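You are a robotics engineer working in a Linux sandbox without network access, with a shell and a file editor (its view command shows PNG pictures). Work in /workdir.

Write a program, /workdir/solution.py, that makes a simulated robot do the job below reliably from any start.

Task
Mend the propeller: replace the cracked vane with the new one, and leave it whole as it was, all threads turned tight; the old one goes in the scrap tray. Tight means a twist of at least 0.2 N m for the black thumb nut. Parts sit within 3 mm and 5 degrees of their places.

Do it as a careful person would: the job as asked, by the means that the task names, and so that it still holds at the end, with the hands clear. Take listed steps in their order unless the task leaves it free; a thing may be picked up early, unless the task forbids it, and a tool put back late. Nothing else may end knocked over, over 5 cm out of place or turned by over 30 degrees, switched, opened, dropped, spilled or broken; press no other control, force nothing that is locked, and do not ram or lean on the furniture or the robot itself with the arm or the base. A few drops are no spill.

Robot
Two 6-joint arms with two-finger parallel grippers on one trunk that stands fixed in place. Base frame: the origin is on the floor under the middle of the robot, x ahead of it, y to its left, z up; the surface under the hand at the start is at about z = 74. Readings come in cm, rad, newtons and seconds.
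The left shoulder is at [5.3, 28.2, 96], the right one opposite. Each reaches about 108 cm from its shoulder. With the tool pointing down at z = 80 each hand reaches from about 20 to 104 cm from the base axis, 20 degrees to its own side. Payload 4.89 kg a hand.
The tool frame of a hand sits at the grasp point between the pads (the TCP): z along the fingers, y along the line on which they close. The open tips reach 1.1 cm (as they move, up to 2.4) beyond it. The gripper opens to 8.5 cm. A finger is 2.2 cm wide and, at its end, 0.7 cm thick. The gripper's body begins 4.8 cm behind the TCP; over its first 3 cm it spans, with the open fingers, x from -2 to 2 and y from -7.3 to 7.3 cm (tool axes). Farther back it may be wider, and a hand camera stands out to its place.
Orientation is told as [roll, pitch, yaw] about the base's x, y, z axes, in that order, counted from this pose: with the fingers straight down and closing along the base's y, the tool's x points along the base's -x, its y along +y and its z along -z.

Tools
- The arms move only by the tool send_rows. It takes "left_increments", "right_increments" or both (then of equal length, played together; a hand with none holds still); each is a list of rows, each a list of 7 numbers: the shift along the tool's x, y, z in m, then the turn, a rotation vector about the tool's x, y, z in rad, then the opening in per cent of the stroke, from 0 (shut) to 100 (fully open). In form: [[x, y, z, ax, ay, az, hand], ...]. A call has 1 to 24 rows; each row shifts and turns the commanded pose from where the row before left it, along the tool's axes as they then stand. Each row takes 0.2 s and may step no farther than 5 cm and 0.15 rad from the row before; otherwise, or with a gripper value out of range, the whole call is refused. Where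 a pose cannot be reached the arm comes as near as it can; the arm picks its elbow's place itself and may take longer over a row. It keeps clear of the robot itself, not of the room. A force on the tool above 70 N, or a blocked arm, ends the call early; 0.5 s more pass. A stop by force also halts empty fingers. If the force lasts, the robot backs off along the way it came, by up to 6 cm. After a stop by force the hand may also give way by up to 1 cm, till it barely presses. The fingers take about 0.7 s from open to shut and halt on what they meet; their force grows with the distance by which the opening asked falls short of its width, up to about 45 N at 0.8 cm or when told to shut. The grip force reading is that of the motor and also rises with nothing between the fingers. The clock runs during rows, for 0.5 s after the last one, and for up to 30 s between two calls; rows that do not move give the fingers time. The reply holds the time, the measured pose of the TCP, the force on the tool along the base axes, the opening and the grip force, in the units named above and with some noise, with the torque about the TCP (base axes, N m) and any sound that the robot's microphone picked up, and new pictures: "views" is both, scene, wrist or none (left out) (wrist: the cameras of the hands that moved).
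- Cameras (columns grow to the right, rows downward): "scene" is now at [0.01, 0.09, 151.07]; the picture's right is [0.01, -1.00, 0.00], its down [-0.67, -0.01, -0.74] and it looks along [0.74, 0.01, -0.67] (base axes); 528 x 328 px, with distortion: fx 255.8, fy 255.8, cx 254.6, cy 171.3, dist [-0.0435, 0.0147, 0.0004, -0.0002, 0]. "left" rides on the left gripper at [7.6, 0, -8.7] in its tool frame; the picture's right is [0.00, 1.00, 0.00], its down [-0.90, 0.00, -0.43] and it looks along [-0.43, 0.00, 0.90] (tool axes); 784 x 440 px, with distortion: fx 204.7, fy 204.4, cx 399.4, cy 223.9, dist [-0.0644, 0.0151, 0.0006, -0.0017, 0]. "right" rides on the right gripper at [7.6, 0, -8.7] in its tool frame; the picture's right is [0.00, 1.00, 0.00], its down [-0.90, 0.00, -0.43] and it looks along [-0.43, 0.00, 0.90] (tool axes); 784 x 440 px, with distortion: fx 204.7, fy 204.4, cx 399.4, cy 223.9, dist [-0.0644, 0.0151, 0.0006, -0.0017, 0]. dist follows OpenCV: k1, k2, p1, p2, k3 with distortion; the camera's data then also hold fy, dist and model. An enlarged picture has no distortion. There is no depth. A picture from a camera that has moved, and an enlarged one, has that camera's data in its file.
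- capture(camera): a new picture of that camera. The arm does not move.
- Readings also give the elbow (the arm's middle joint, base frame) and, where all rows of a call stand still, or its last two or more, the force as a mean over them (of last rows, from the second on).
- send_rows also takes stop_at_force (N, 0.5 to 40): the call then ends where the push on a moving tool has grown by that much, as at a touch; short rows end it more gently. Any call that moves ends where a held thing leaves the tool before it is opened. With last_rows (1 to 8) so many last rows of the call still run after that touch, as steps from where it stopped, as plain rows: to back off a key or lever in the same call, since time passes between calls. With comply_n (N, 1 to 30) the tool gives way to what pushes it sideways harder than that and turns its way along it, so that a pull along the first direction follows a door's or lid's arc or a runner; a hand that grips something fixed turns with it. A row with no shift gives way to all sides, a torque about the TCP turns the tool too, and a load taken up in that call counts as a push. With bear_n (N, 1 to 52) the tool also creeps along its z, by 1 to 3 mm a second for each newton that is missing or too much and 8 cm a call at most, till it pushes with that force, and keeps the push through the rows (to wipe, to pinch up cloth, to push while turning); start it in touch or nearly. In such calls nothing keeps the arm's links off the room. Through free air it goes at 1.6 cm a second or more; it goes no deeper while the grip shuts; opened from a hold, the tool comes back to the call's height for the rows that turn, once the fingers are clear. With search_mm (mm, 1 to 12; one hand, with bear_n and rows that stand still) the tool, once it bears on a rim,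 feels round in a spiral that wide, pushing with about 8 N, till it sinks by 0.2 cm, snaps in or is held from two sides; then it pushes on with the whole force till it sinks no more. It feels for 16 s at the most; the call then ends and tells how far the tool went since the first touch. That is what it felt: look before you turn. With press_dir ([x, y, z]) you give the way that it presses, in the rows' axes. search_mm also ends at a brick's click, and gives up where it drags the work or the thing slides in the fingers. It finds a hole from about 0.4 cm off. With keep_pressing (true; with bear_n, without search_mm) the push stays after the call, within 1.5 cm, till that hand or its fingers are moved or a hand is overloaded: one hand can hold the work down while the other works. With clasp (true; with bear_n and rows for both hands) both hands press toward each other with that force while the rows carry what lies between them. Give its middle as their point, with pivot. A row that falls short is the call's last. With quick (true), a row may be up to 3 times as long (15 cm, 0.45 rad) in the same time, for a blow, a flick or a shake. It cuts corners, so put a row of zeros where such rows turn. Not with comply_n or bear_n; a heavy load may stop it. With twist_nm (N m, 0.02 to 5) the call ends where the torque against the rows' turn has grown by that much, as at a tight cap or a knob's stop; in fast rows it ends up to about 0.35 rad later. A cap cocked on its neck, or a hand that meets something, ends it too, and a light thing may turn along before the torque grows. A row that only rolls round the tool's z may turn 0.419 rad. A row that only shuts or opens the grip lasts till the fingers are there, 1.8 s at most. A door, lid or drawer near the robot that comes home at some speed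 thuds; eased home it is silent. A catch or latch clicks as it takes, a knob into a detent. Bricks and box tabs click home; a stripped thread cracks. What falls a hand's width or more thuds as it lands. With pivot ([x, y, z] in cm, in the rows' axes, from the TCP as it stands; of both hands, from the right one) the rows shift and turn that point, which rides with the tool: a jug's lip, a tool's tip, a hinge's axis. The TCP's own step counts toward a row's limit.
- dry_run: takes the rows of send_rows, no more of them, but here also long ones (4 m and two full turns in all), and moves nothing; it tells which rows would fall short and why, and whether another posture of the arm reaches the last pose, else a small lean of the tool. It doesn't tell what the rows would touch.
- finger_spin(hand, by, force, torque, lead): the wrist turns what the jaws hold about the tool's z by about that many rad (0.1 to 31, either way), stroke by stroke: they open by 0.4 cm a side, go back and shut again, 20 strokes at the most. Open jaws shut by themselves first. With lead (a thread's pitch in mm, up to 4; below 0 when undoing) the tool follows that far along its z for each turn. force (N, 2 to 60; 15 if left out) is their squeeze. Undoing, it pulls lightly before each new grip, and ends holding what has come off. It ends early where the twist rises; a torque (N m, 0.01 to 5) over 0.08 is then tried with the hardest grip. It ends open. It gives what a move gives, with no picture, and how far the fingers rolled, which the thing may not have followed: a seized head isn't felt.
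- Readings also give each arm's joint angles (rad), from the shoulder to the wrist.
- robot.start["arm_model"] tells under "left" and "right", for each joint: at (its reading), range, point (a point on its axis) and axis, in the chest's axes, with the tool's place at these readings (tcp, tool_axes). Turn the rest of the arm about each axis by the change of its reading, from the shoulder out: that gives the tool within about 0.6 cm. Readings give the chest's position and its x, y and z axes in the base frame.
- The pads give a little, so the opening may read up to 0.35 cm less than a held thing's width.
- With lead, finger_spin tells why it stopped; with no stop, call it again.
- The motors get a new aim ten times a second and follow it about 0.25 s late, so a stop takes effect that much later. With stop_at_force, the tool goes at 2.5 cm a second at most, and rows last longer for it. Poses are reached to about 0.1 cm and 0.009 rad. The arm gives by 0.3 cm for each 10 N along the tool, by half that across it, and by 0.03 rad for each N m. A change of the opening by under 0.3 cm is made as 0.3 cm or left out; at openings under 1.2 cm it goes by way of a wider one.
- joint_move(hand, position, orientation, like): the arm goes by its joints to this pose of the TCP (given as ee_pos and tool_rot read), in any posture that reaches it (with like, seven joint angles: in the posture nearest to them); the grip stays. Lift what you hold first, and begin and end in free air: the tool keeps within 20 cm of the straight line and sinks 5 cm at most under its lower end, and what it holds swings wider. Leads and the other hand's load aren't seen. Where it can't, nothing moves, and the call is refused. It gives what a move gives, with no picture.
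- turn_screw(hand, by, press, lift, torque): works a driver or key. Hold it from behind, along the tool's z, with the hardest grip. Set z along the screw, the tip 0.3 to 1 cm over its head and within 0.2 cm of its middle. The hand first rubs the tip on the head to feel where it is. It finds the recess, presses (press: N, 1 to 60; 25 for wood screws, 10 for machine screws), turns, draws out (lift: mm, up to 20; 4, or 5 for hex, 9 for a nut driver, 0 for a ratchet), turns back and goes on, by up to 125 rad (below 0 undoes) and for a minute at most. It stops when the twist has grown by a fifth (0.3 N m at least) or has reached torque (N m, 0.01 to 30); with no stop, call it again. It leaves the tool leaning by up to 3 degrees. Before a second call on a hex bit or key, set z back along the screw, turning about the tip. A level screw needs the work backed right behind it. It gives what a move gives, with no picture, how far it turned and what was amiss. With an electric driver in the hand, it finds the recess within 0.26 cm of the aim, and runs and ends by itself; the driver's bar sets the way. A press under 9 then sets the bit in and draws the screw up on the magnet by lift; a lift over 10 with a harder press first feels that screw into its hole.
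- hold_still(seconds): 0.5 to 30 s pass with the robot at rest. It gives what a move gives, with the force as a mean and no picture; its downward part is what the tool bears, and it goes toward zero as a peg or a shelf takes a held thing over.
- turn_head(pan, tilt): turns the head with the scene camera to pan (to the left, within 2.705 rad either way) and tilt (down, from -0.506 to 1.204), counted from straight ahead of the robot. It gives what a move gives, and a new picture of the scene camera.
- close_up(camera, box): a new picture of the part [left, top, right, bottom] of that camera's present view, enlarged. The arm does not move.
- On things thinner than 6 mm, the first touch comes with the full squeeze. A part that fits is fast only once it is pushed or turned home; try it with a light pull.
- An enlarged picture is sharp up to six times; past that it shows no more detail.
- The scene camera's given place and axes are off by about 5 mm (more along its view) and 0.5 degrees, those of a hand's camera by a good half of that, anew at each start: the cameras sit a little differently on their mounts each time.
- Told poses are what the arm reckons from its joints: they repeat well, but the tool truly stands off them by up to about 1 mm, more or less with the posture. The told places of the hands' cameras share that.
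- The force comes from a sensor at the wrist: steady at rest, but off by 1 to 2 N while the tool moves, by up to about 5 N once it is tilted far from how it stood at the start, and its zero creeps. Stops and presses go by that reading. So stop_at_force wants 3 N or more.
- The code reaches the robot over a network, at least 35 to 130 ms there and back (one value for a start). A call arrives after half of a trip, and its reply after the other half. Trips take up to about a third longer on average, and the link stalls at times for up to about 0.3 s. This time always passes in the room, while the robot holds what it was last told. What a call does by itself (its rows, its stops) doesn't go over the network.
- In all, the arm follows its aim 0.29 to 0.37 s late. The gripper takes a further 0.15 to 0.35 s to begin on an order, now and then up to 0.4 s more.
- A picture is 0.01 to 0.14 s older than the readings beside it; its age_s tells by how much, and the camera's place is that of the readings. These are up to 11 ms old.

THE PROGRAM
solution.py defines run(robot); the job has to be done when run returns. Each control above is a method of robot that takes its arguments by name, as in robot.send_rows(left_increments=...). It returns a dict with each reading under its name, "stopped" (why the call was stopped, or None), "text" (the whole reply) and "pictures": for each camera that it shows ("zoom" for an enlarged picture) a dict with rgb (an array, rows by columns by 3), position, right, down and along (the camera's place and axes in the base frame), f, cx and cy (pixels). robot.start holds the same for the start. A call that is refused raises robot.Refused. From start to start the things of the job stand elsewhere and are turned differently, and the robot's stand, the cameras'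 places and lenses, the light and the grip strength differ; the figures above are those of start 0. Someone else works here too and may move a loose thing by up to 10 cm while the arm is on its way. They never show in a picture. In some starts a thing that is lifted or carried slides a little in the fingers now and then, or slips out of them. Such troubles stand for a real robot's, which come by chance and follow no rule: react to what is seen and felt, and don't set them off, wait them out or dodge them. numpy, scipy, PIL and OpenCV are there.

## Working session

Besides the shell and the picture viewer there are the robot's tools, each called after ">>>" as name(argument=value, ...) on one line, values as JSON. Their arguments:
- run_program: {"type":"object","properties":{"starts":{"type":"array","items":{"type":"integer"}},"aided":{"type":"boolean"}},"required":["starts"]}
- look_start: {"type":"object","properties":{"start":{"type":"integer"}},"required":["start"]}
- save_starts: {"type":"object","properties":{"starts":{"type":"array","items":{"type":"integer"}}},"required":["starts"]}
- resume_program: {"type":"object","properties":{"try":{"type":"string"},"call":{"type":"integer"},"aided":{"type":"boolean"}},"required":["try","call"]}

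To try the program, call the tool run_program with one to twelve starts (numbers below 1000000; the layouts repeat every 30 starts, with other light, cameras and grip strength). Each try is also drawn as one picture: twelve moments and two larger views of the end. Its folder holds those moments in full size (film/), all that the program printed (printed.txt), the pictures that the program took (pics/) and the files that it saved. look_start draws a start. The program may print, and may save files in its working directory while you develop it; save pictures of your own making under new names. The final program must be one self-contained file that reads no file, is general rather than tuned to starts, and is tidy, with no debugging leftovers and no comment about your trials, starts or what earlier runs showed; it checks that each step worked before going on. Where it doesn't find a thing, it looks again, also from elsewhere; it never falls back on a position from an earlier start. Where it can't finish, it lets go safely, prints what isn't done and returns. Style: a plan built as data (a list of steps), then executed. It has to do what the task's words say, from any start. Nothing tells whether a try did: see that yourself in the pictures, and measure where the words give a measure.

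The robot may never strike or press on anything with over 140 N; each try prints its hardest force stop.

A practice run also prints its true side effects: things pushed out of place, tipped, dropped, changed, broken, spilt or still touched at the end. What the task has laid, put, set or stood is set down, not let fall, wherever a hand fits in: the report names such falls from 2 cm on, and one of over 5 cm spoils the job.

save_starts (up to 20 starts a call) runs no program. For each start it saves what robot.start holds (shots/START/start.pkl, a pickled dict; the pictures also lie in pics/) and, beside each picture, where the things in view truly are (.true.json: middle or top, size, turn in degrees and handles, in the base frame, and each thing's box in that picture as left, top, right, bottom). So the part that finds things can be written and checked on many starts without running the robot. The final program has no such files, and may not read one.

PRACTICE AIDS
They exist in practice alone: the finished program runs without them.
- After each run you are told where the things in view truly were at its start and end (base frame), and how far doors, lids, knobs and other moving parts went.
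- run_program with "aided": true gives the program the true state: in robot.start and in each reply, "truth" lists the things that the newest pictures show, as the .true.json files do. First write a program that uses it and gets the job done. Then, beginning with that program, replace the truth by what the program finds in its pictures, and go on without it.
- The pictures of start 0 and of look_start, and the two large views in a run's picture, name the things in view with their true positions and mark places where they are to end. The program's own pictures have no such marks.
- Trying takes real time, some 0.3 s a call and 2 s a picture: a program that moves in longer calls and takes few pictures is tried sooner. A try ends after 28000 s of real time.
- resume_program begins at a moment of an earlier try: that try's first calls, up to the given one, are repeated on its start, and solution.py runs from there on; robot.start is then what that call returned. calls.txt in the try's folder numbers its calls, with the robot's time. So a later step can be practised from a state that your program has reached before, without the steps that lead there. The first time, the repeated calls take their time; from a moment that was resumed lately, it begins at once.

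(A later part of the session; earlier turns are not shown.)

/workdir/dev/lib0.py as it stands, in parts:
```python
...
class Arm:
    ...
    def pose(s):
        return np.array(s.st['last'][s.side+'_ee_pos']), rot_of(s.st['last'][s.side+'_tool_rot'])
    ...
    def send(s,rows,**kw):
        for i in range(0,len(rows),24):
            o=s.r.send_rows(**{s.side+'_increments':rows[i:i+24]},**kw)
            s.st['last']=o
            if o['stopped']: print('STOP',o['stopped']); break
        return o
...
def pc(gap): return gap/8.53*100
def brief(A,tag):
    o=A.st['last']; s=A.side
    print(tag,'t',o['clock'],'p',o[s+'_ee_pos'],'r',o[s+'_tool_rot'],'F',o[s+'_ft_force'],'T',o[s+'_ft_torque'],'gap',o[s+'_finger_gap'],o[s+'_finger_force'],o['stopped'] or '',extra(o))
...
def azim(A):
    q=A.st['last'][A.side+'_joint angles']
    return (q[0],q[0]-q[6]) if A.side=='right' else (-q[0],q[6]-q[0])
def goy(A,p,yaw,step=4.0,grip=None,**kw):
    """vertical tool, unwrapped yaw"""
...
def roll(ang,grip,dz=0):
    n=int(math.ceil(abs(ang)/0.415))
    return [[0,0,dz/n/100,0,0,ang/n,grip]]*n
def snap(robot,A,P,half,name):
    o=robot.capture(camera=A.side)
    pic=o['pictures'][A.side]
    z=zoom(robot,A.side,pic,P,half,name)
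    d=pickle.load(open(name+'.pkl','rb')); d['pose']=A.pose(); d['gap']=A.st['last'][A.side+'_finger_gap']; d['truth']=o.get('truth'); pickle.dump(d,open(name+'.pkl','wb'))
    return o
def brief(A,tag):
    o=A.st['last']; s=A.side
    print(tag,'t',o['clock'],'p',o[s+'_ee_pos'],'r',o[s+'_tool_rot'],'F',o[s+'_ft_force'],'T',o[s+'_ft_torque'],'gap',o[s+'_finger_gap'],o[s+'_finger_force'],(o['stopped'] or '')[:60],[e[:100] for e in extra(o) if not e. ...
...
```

```bash
cd /workdir; ls; ls dev runs; cat dev/lib0.py; cat dev/mont.py
```

```text
dev
pics
runs
shots
solution.py
start0
dev:
ba.py
e1.py
e2.py
e3.py
e4.py
e5.py
e6.py
e7.py
e8.py
e9.py
lib0.py
mont.py

runs:
003_start0
004_start0
005_start0
006_start0
007_start0
008_start0
009_start0
010_start0
011_start0
012_start0
012_start1
012_start4
import math, pickle
import numpy as np, cv2
from PIL import Image
from scipy.spatial.transform import Rotation as Rot
R0 = np.diag([-1.0, 1.0, -1.0])
def rot_of(rpy): return Rot.from_euler('xyz', rpy).as_matrix() @ R0
def down(yaw, pitch=0, roll=0): return (Rot.from_euler('z', yaw)*Rot.from_euler('xy',[roll,pitch])).as_matrix() @ R0
class Arm:
    def __init__(s, robot, side, st):
        s.r=robot; s.side=side; s.st=st; s.grip=100
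    def pose(s):
        return np.array(s.st['last'][s.side+'_ee_pos']), rot_of(s.st['last'][s.side+'_tool_rot'])
    def rows(s,p,R,step=4.0,astep=0.14,grip=None):
        p0,Ra=s.pose()
        if grip is not None: s.grip=grip
        rv=Rot.from_matrix(Ra.T@R).as_rotvec()
        n=max(1,int(math.ceil(max(np.linalg.norm(p-p0)/step,np.linalg.norm(rv)/astep))))
        out=[]
        for i in range(n):
            Ri=Ra@Rot.from_rotvec(rv*i/n).as_matrix()
            out.append(list(Ri.T@(p-p0)/n/100)+list(rv/n)+[s.grip])
        return [[float(v) for v in r] for r in out]
    def send(s,rows,**kw):
        for i in range(0,len(rows),24):
            o=s.r.send_rows(**{s.side+'_increments':rows[i:i+24]},**kw)
            s.st['last']=o
            if o['stopped']: print('STOP',o['stopped']); break
        return o
    def go(s,p,R,step=4.0,grip=None,**kw):
        return s.send(s.rows(np.array(p,float),R,step,grip=grip),**kw)
    def say(s,tag=''):
        o=s.st['last']; print(tag,{k[len(s.side)+1:]:v for k,v in o.items() if k.startswith(s.side) and 'elbow' not in k}, o['clock'], o['stopped'])
def keep(name,pic):
    Image.fromarray(pic['rgb']).save(name+'.png')
    pickle.dump({k:v for k,v in pic.items() if k!='rgb'},open(name+'.pkl','wb'))
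def project(pic,P):
    P=np.atleast_2d(P)-pic['position']
    x=P@pic['right']/(P@pic['along']); y=P@pic['down']/(P@pic['along'])
    if pic.get('dist') is not None:
        k1,k2,p1,p2,k3=pic['dist']; r2=x*x+y*y; g=1+k1*r2+k2*r2*r2+k3*r2**3
        x,y=x*g+2*p1*x*y+p2*(r2+2*x*x), y*g+p1*(r2+2*y*y)+2*p2*x*y
    return np.stack([pic['cx']+pic['f']*x,pic['cy']+pic.get('fy',pic['f'])*y],-1)
def zoom(robot,cam,pic,P,half,name=None):
    u,v=project(pic,P)[0]
    H,W=pic['rgb'].shape[:2]
    hw,hh=half if isinstance(half,tuple) else (half,half)
    box=[int(max(0,u-hw)),int(max(0,v-hh)),int(min(W,u+hw)),int(min(H,v+hh))]
    o=robot.close_up(camera=cam,box=box)
    z=o['pictures']['zoom']
    print('zoom',name,box,{k:(v if k!='rgb' else v.shape) for k,v in z.items()})
    if name: keep(name,z)
    return z
def truth(o,names=None):
    for t in o.get('truth',[]):
        if 'centre' in t and (names is None or any(n in t['name'] for n in names)):
            print('   T',t['name'],t['centre'],t['yaw'],t['tilt'],t['foot_top_z'])
def extra(o):
    return [l for l in o['text'].split('\n') if not l.startswith(('left_','right_','chest','head','clock','left joints','right joints'))]
def pc(gap): return gap/8.53*100
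def brief(A,tag):
    o=A.st['last']; s=A.side
    print(tag,'t',o['clock'],'p',o[s+'_ee_pos'],'r',o[s+'_tool_rot'],'F',o[s+'_ft_force'],'T',o[s+'_ft_torque'],'gap',o[s+'_finger_gap'],o[s+'_finger_force'],o['stopped'] or '',extra(o))
def zoom(robot,cam,pic,P,half,name=None):
    u,v=project(pic,P)[0]
    H,W=pic['rgb'].shape[:2]
    hw,hh=half if isinstance(half,tuple) else (half*W/H,half)
    box=[int(max(0,u-hw)),int(max(0,v-hh)),int(min(W,u+hw)),int(min(H,v+hh))]
    o=robot.close_up(camera=cam,box=box)
    z=o['pictures']['zoom']
    if name: keep(name,z)
    return z
def azim(A):
    q=A.st['last'][A.side+'_joint angles']
    return (q[0],q[0]-q[6]) if A.side=='right' else (-q[0],q[6]-q[0])
def goy(A,p,yaw,step=4.0,grip=None,**kw):
    """vertical tool, unwrapped yaw"""
    if grip is not None: A.grip=grip
    p0,Ra=A.pose(); y0=azim(A)[1]
    cur=A.st['last'][A.side+'_tool_rot'][2]; y0=y0+(cur-y0+math.pi)%(2*math.pi)-math.pi
    E=Rot.from_matrix(down(y0).T@Ra).as_rotvec()
    p=np.array(p,float)
    n=max(1,int(math.ceil(max(np.linalg.norm(p-p0)/step,math.hypot(yaw-y0,np.linalg.norm(E))/0.145))))
    rows=[];Rp=Ra
    for i in range(1,n+1):
        Rn=down(y0+(yaw-y0)*i/n)@Rot.from_rotvec(E*(1-i/n)).as_matrix()
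        rows.append([float(v) for v in list(Rp.T@(p-p0)/n/100)+list(Rot.from_matrix(Rp.T@Rn).as_rotvec())+[A.grip]]); Rp=Rn
    return A.send(rows,**kw)
def roll(ang,grip,dz=0):
    n=int(math.ceil(abs(ang)/0.415))
    return [[0,0,dz/n/100,0,0,ang/n,grip]]*n
def snap(robot,A,P,half,name):
    o=robot.capture(camera=A.side)
    pic=o['pictures'][A.side]
    z=zoom(robot,A.side,pic,P,half,name)
    d=pickle.load(open(name+'.pkl','rb')); d['pose']=A.pose(); d['gap']=A.st['last'][A.side+'_finger_gap']; d['truth']=o.get('truth'); pickle.dump(d,open(name+'.pkl','wb'))
    return o
def brief(A,tag):
    o=A.st['last']; s=A.side
    print(tag,'t',o['clock'],'p',o[s+'_ee_pos'],'r',o[s+'_tool_rot'],'F',o[s+'_ft_force'],'T',o[s+'_ft_torque'],'gap',o[s+'_finger_gap'],o[s+'_finger_force'],(o['stopped'] or '')[:60],[e[:100] for e in extra(o) if not e.startswith('stopped in')])
def tget(o,name):
    return [t for t in o['truth'] if t['name']==name and 'centre' in t]
def plate_off(robot,R):
    y=math.radians(-109+30+90)
    goy(R,[84.72,-5.6,82],y,grip=pc(3.8))
    o=goy(R,[84.72,-5.6,79.7],y,step=1)
    R.grip=0; o=R.send([[0,0,0,0,0,0,0]]*2)
    goy(R,[84.72,-5.6,83],y,step=0.5)
    goy(R,[67,-16.5,83],y); goy(R,[67,-16.5,77.6],y,step=2)
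    o=R.send([[0,0,0.001,0,0,0,R.grip]]*24,stop_at_force=4); brief(R,'down')
    R.grip=pc(4); R.send([[0,0,0,0,0,0,R.grip]]*1)
    o=goy(R,[67,-16.5,82],y,grip=pc(5.2))
def neck_pose(back,th,u,z,phi):
    Rr=down(th,pitch=phi)
    c=np.array([back[0]+u*math.cos(th),back[1]+u*math.sin(th),z])
    return c-Rr@np.array([-1.1,0,2.47]),Rr
import sys,glob
from PIL import Image
d=sys.argv[1]; names=sys.argv[2:]
ims=[Image.open(d+'/'+n+'.png') for n in names]
W=Image.new('RGB',(784*2,443*((len(ims)+1)//2)))
for j,im in enumerate(ims): W.paste(im,(784*(j%2),443*(j//2)))
W.save('/workdir/pics/m.png')
```

View /workdir/start0/pics/000_scene.png

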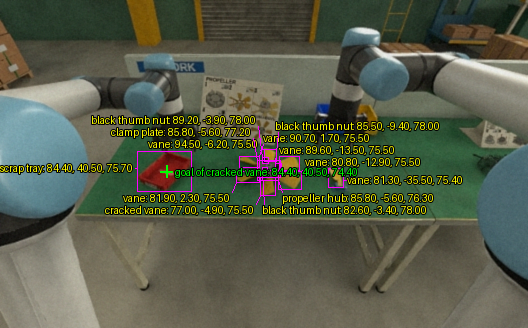

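```bash
cd /workdir; ls runs/007_start0 runs/008_start0 runs/011_start0 | head -120; python dev/mont.py runs/007_start0 asm0 asm1 asm2 asm3 plate0 plate1
```

```text
runs/007_start0:
asm0.pkl
asm0.png
asm1.pkl
asm1.png
asm2.pkl
asm2.png
asm3.pkl
asm3.png
asm4.pkl
asm4.png
calls.txt
film
film.png
pics
plate0.pkl
plate0.png
plate1.pkl
plate1.png
plate2.pkl
plate2.png
printed.txt
solution.py

runs/008_start0:
calls.txt
film
film.png
hub0.pkl
hub0.png
hub1.pkl
hub1.png
hub2.pkl
hub2.png
hub3.pkl
hub3.png
hub4.pkl
hub4.png
ns0.pkl
ns0.png
ns1.pkl
ns1.png
ns2.pkl
ns2.png
nv0.pkl
nv0.png
nv1.pkl
nv1.png
nv2.pkl
nv2.png
nv3.pkl
nv3.png
pg0.pkl
pg0.png
pg1.pkl
pg1.png
pics
printed.txt
pt0.pkl
pt0.png
solution.py

runs/011_start0:
calls.txt
film
film.png
pics
printed.txt
solution.py
v0.pkl
v0.png
v1.pkl
v1.png
v2.pkl
v2.png
v3.pkl
v3.png
v4.pkl
v4.png
v5.pkl
v5.png
v6.pkl
v6.png
```

View /workdir/pics/m.png

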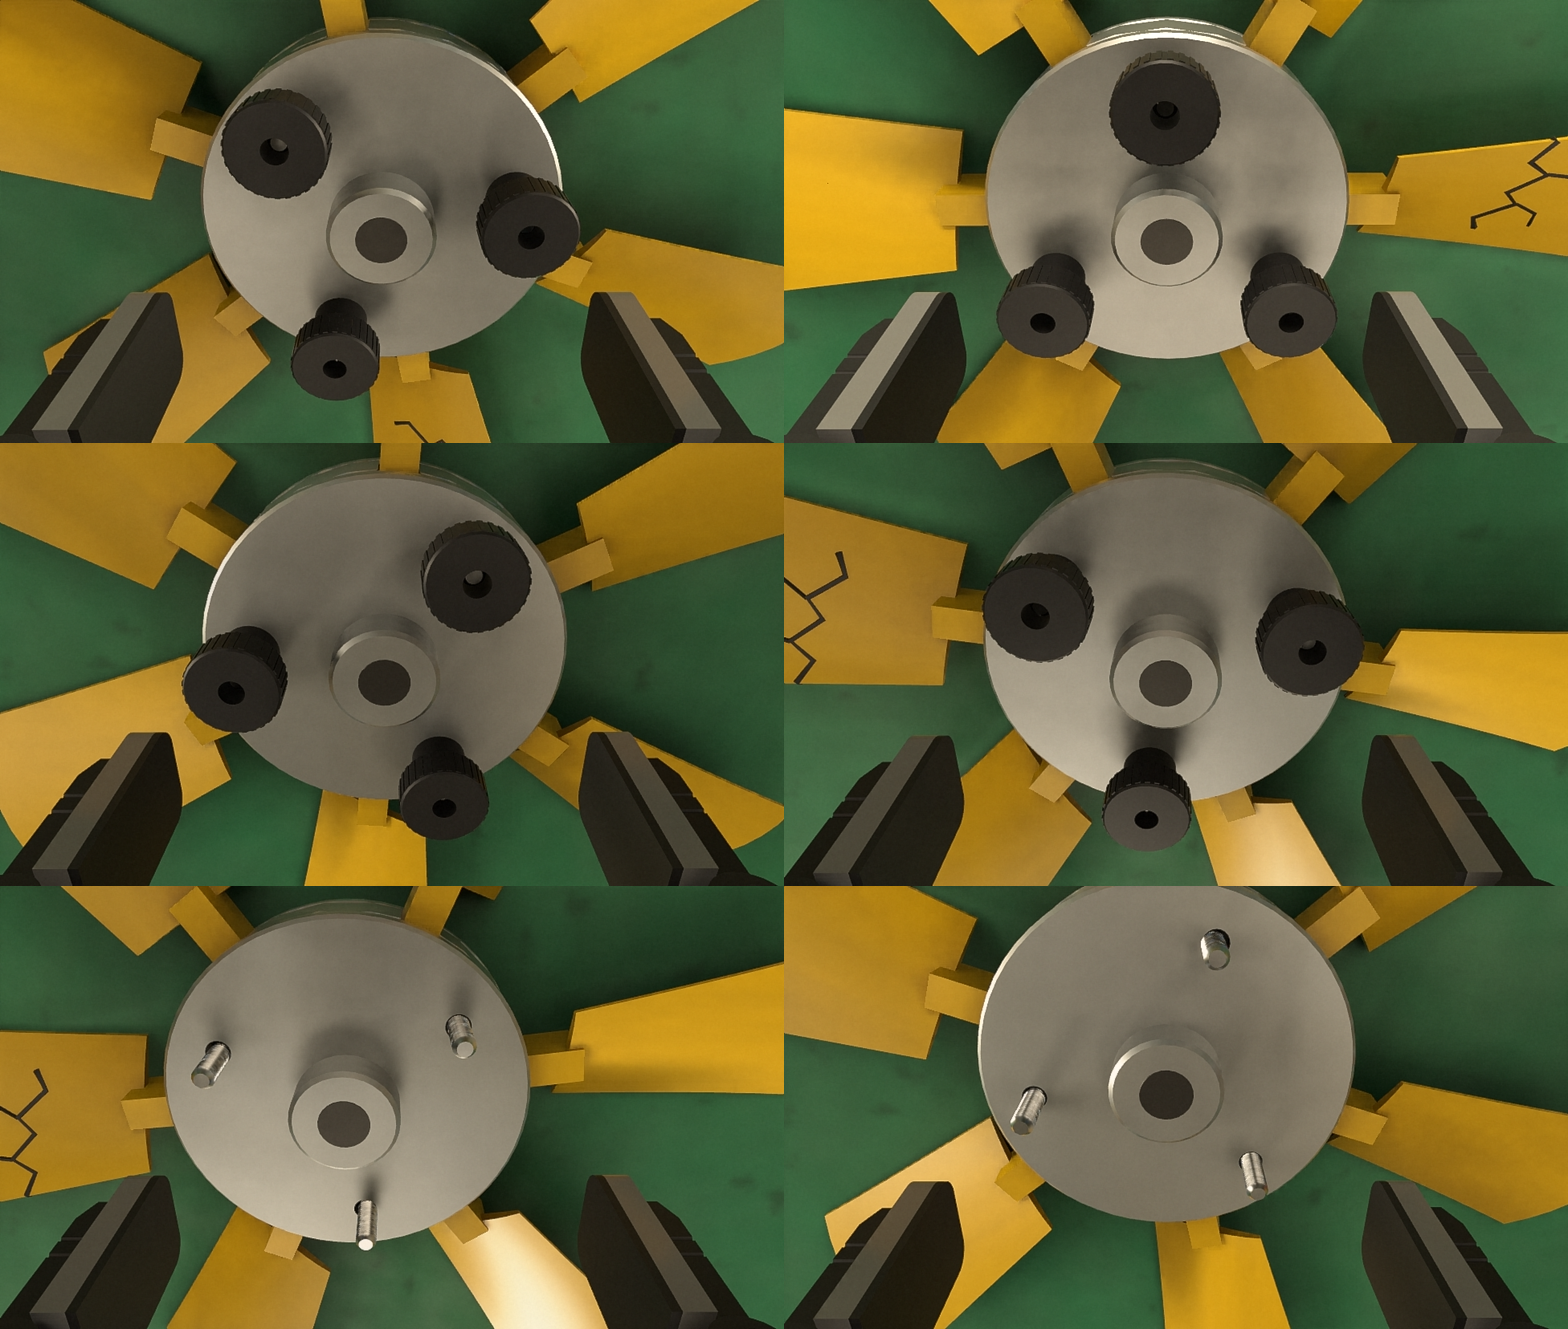

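```bash
cd /workdir; python dev/mont.py runs/008_start0 hub0 hub1 hub2 pg0 pt0 nv0 nv1 ns0; cp pics/m.png pics/m1.png; python dev/mont.py runs/011_start0 v0 v1 v2 v3 v4 v5 v6
```

```text
(no output)
```

View /workdir/pics/m1.png

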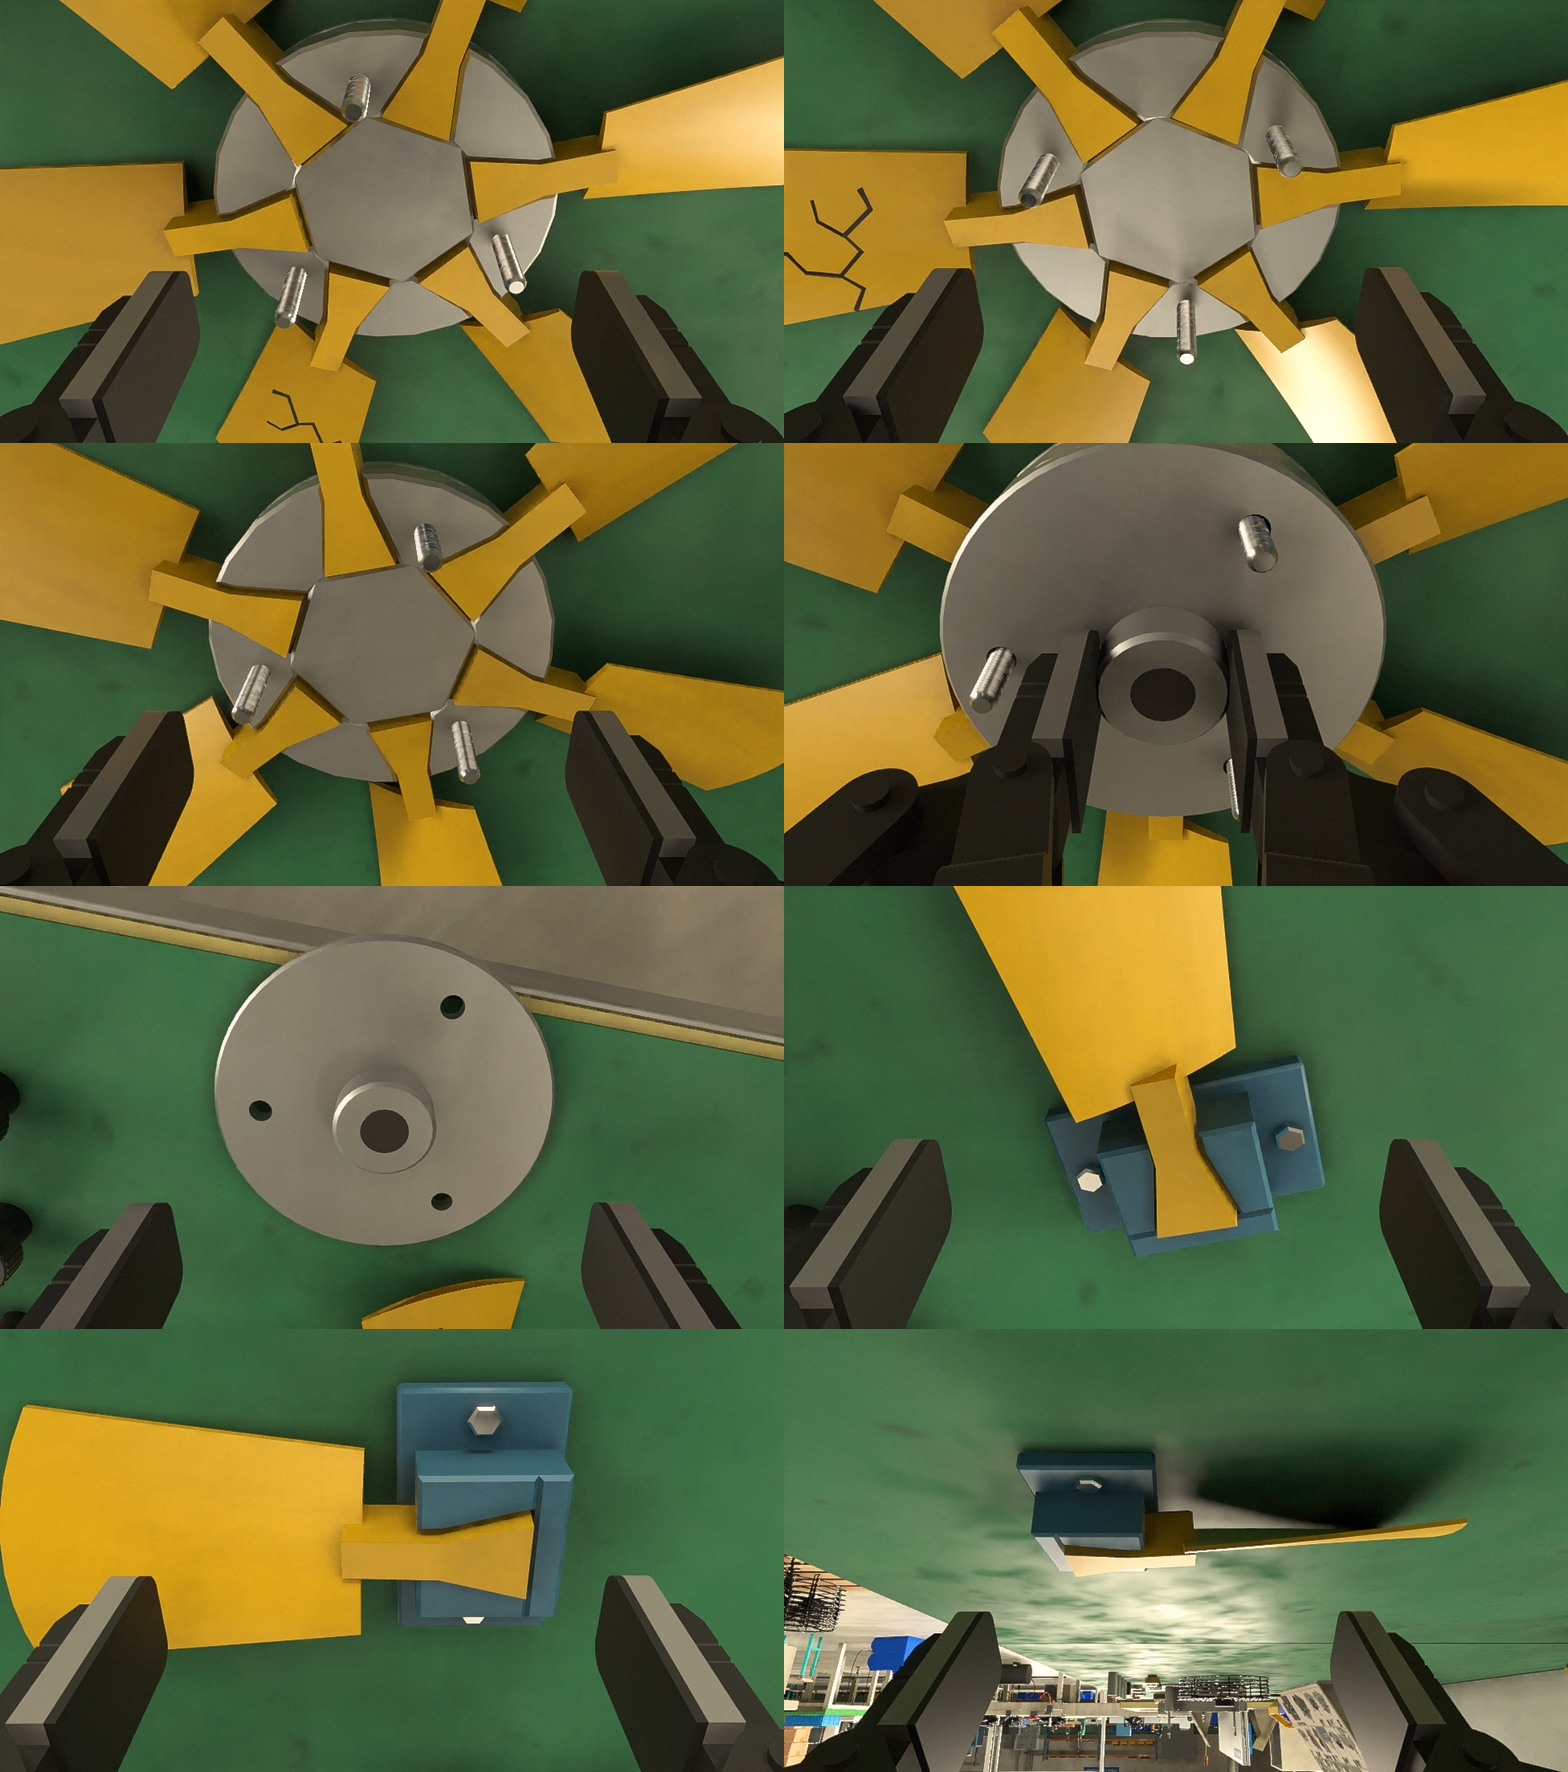

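View /workdir/pics/m.png

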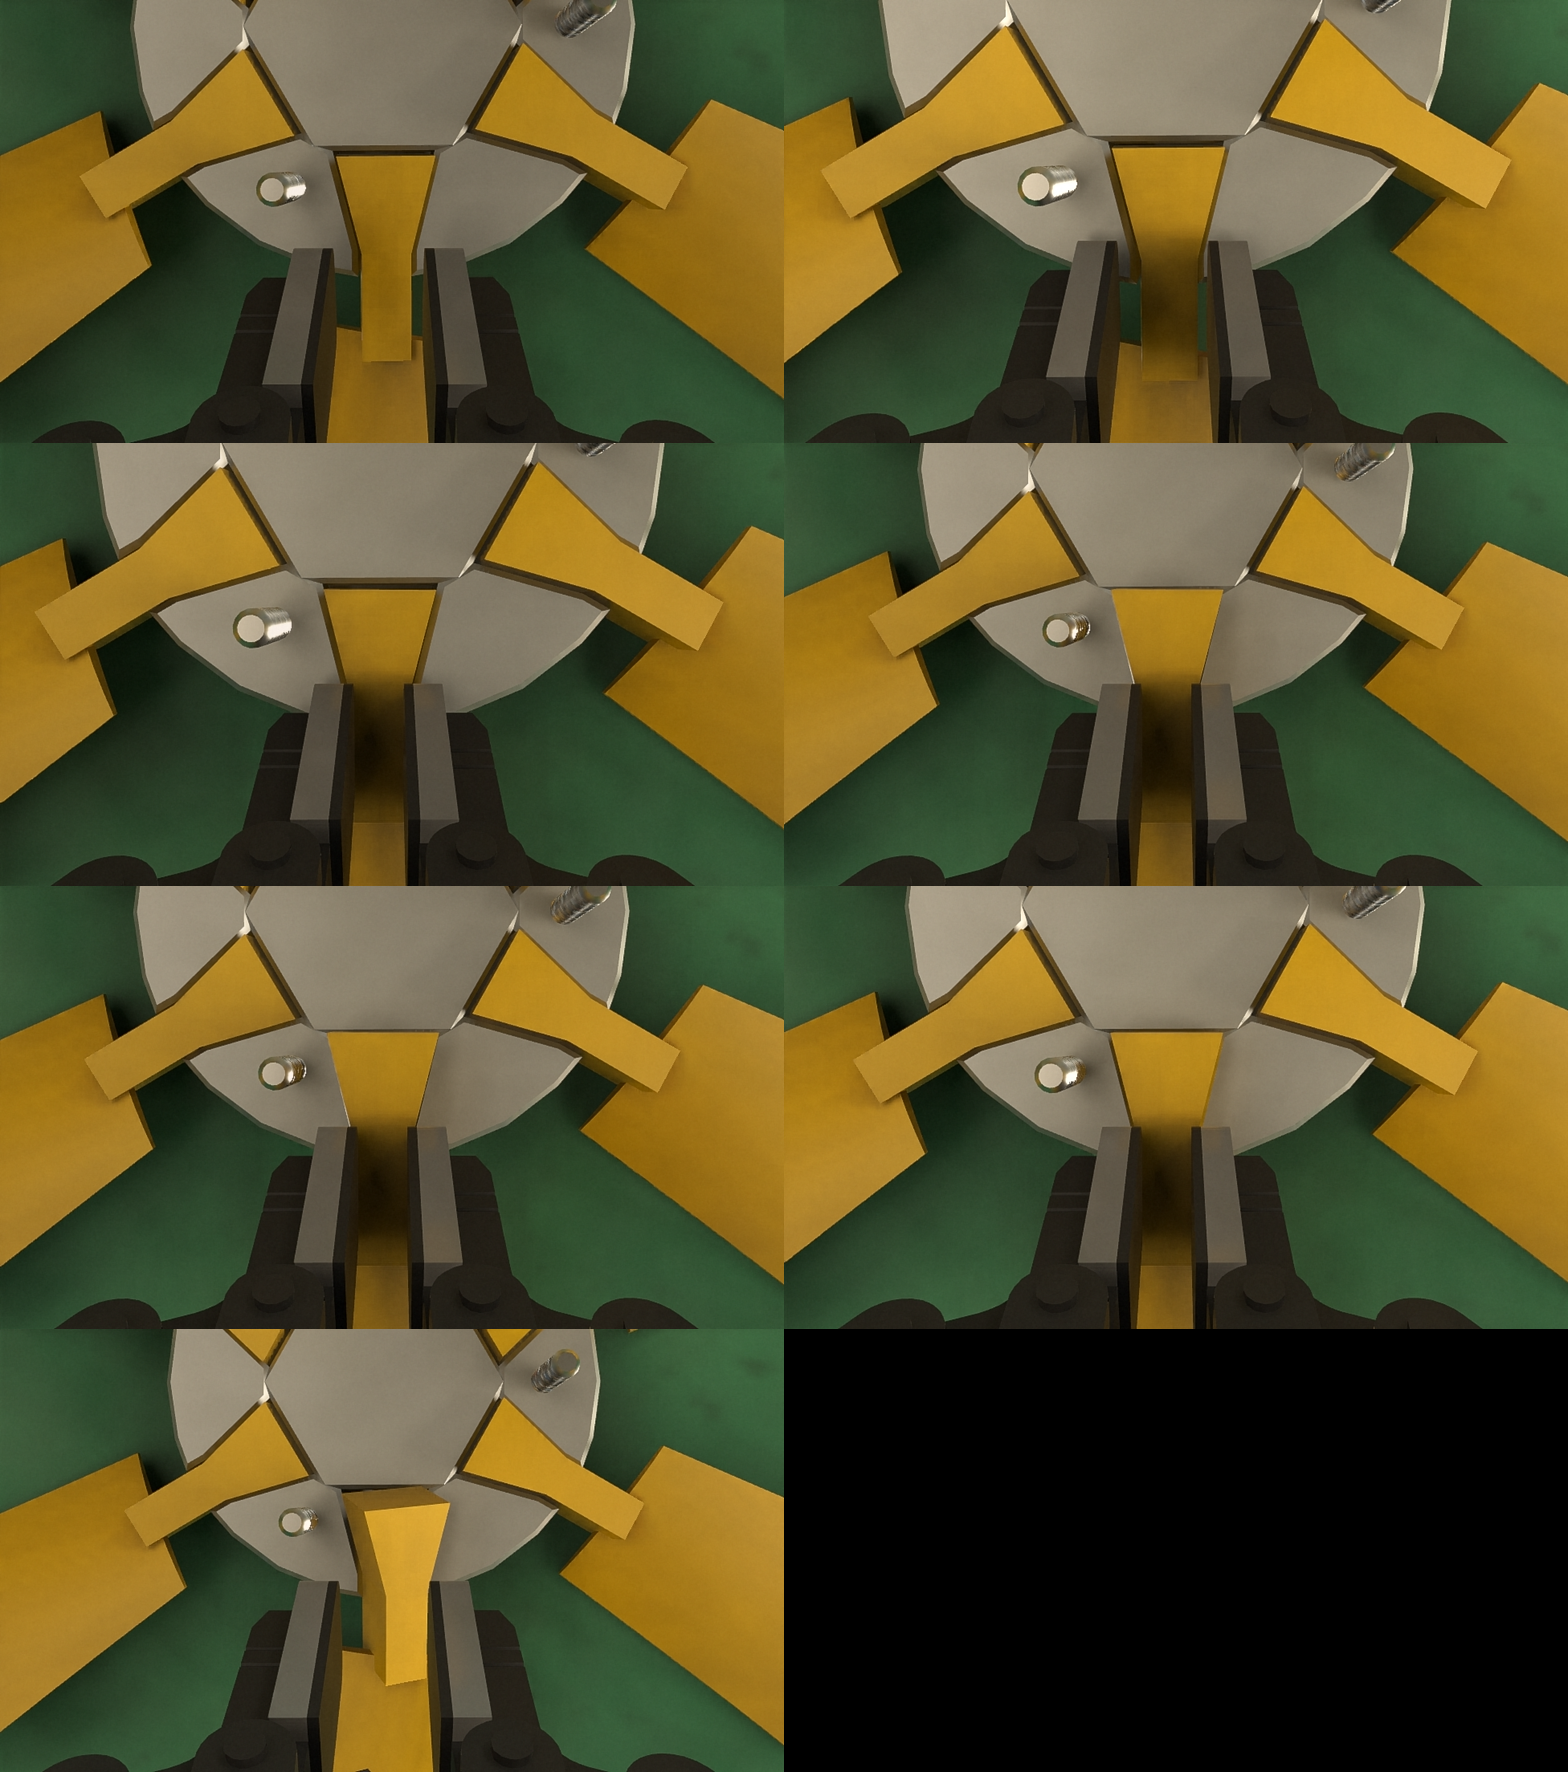

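```bash
cd /workdir; cat dev/e5.py; tail -30 runs/007_start0/printed.txt | cut -c1-260; tail -12 runs/007_start0/calls.txt | cut -c1-200
```

```text
def run(robot):
    st={'last':robot.hold_still(seconds=0.5)}
    R=Arm(robot,'right',st); L=Arm(robot,'left',st)
    hub=np.array([84.75,-5.6,77.0])
    y=math.radians(-109+30+90)
    goy(R,[84.72,-5.6,82],y,grip=pc(3.8))
    o=goy(R,[84.72,-5.6,79.7],y,step=1); brief(R,'at boss')
    R.grip=0; o=R.send([[0,0,0,0,0,0,0]]*2); brief(R,'grip'); snap(robot,R,hub,75,'pg0')
    for i in range(5):
        o=R.send([[0,0,-0.002,0,0,0,0]]*3,views='wrist'); brief(R,'lift'); truth(o,['hub','plate'])
    snap(robot,R,hub+[0,0,2],85,'pg1')
    goy(R,[84.72,-5.6,85],y); o=robot.hold_still(seconds=1); print(o['right_mean force'])
    goy(R,[64,-12,85],y); goy(R,[64,-12,77.6],y,step=2)
    o=R.send([[0,0,0.001,0,0,0,R.grip]]*24,stop_at_force=4); brief(R,'down')
    R.grip=pc(4); R.send([[0,0,0,0,0,0,R.grip]]*1)
    o=goy(R,[64,-12,82],y,grip=100); o=snap(robot,R,[64,-12,74.5],75,'pt0'); truth(o)
    goy(R,[70,-10,85],0)
    for k,y in enumerate((-2.6,-1.5,0,1.5,2.9)):
        goy(R,[84.8,-5.6,82],y,grip=100); o=snap(robot,R,hub,80,f'hub{k}')
    truth(o)
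    # the new vane, from all round
    goy(R,[82,-25,86],1.5)
    V=np.array([78.5,-35.5,75.8])
    for k,y in enumerate((2.9,1.57,0,-1.57)):
        goy(R,[78.5,-35.5,79.5],y); o=snap(robot,R,V,70,f'nv{k}')
    for k,y in enumerate((-1.57,0,1.57)):
        goy(R,[78.5,-35.5,84],y)
        d=np.array([math.cos(y),math.sin(y),0])
        R.go(V-d*4+[0,0,4.5],down(y,pitch=-0.75)); o=snap(robot,R,V,90,f'ns{k}')
        goy(R,[78.5,-35.5,84],y)
   T propeller hub [84.8, -5.6, 76.3] -108.0 0 [74.0, 78.6]
   T black thumb nut [85.5, -9.3, 78.6] 43.0 0 [77.5, 79.8]
   T black thumb nut [66.0, -24.0, 75.1] 137.0 0 [74.0, 76.3]
   T black thumb nut [71.0, -24.0, 75.1] 136.0 0 [74.0, 76.3]
turned t 256.9 p [85.58, -9.34, 82.04] r [0.0, -0.002, 3.084] F [0.0, -0.2, -0.3] T [0.01, 0.0, -0.02] gap 2.45 44.7  []
pull t 257.9 p [85.57, -9.33, 82.3] r [0.0, -0.002, 3.084] F [0.0, 0.0, -0.6] T [0.0, 0.01, -0.02] gap 2.45 44.8  []
lift t 259.7 p [85.58, -9.35, 84.56] r [0.0, -0.002, 3.084] F [-0.3, 0.4, -0.7] T [-0.04, -0.03, -0.03] gap 2.45 44.9  []
   T propeller hub [84.8, -5.6, 76.3] -108.0 0 [74.0, 78.6]
   T black thumb nut [85.5, -9.4, 81.4] 16.0 0 [80.2, 82.5]
   T black thumb nut [66.0, -24.0, 75.1] 137.0 0 [74.0, 76.3]
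   T black thumb nut [71.0, -24.0, 75.1] 136.0 0 [74.0, 76.3]
STOP stopped in row 5 (right hand): the force on the tool changed by as much as was asked; the commanded pose now lies on the row's line, as far along as the tool got
down t 270.2 p [76.0, -23.97, 78.33] r [0.004, 0.003, -1.0] F [-0.1, -0.3, 0.6] T [0.04, -0.02, 0.02] gap 2.45 44.4 stopped in row 5 (right hand): the force on the tool changed by as much as was asked; the commanded pose now lies on the row's line, as far alon
   T black thumb nut [76.0, -24.0, 75.1] 141.0 0 [74.0, 76.3]
   T black thumb nut [66.0, -24.0, 75.1] 137.0 0 [74.0, 76.3]
   T black thumb nut [71.0, -24.0, 75.1] 136.0 0 [74.0, 76.3]
   T propeller hub [84.8, -5.6, 76.3] -108.0 0 [74.0, 78.6]
   T vane [82.0, -14.0, 75.4] -108.0 2 [73.9, 76.9]
   T vane [90.5, -12.3, 75.4] -50.0 2 [73.9, 76.9]
   T vane [93.4, -3.9, 75.4] 11.0 2 [73.9, 76.9]
   T vane [87.7, 2.7, 75.4] 71.0 2 [73.9, 76.9]
   T vane [79.0, 1.1, 75.4] 130.0 2 [73.9, 76.9]
   T vane [81.3, -35.5, 75.4] 0.0 5 [73.5, 77.2]
   T clamp plate [84.7, -5.6, 77.3] -109.0 0 [76.4, 78.3]
   T black thumb nut [76.0, -24.0, 75.1] 141.0 0 [74.0, 76.3]
   T black thumb nut [66.0, -24.0, 75.1] 137.0 0 [74.0, 76.3]
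   T black thumb nut [71.0, -24.0, 75.1] 136.0 0 [74.0, 76.3]
   T cracked vane [76.1, -7.3, 75.4] -169.0 2 [73.9, 76.9]
   T scrap tray [84.4, 40.5, 75.7] -113.0 0 [74.0, 77.5]
   T propeller leaflet [120.8, 8.8, 87.3] -105.0 0 [74.0, 100.5]
89 270.2 s send_rows
90 271.6 s send_rows
91 272.8 s send_rows
92 274.8 s send_rows
93 275.0 s capture
94 275.1 s close_up
95 278.3 s send_rows
96 278.4 s capture
97 278.6 s close_up
98 281.9 s send_rows
99 282.0 s capture
100 282.2 s close_up
```

```bash
cd /workdir; cat > dev/e10.py <<'EOF'
def run(robot):
    st={'last':robot.hold_still(seconds=0.5)}
    R=Arm(robot,'right',st)
    def nuts(tag):
        o=robot.capture(camera='right')
        print('   ',tag,[(t['centre'],t['yaw'],t['tilt']) for t in o['truth'] if 'centre' in t and ('hub' in t['name'] or ('nut' in t['name'] and t['centre'][1]>-15))])
    az=azim(R)[0]
    goy(R,[76,-24,83],0.5,grip=pc(3.6))
    o=goy(R,[76,-23.97,77.9],0.5,step=1.5); brief(R,'at nut')
    R.grip=0; o=R.send([[0,0,0,0,0,0,0]]*2); brief(R,'grip'); snap(robot,R,[76,-24,76.3],50,'n0')
    goy(R,[76,-24,84],0.5,step=2)
    S=np.array([84.72+3.8*math.cos(math.radians(161)),-5.6+3.8*math.sin(math.radians(161))])
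    y=math.radians(161-180)
    goy(R,[S[0],S[1],84],y); brief(R,'above'); snap(robot,R,[S[0],S[1],79.5],50,'n1')
    goy(R,[S[0]+0.12,S[1]+0.08,82.8],y,step=1); brief(R,'near'); snap(robot,R,[S[0],S[1],79.5],50,'n2')
    o=R.send([[0,0,0.001,0,0,0,0]]*16,stop_at_force=4); brief(R,'touch'); snap(robot,R,[S[0],S[1],79.5],50,'n3'); nuts('touch')
    o=R.send([[0,0,0,0,0,0,0]]*3,bear_n=6,search_mm=4); brief(R,'search'); print(o['text'][-600:]); snap(robot,R,[S[0],S[1],79.5],50,'n4'); nuts('search')
    R.grip=pc(3.4); R.send([[0,0,0,0,0,0,R.grip]]); nuts('released')
    p,_=R.pose(); az=azim(R)[0]
    goy(R,[p[0],p[1],p[2]],az+2.9); brief(R,'wound')
    for k in range(9):
        o=R.send([[0,0,0,0,0,0,0]]+roll(5.8,0,0.092),twist_nm=0.12); brief(R,'stroke %d'%k); nuts('stroke')
        if o['stopped']: break
        o=R.send([[0,0,0,0,0,0,pc(3.4)]]+roll(-5.8,pc(3.4)))
    R.grip=0
    for F in (20,35):
        o=R.send([[0,0,0,0,0,0,0]]*3,bear_n=F,keep_pressing=True); brief(R,'press')
        o=R.send([[0,0,0,0,0,0.03,0]]*12,bear_n=F,twist_nm=0.3); brief(R,'tight'); nuts('tight')
EOF
cat dev/lib0.py dev/e10.py > solution.py
```

```text
(no output)
```

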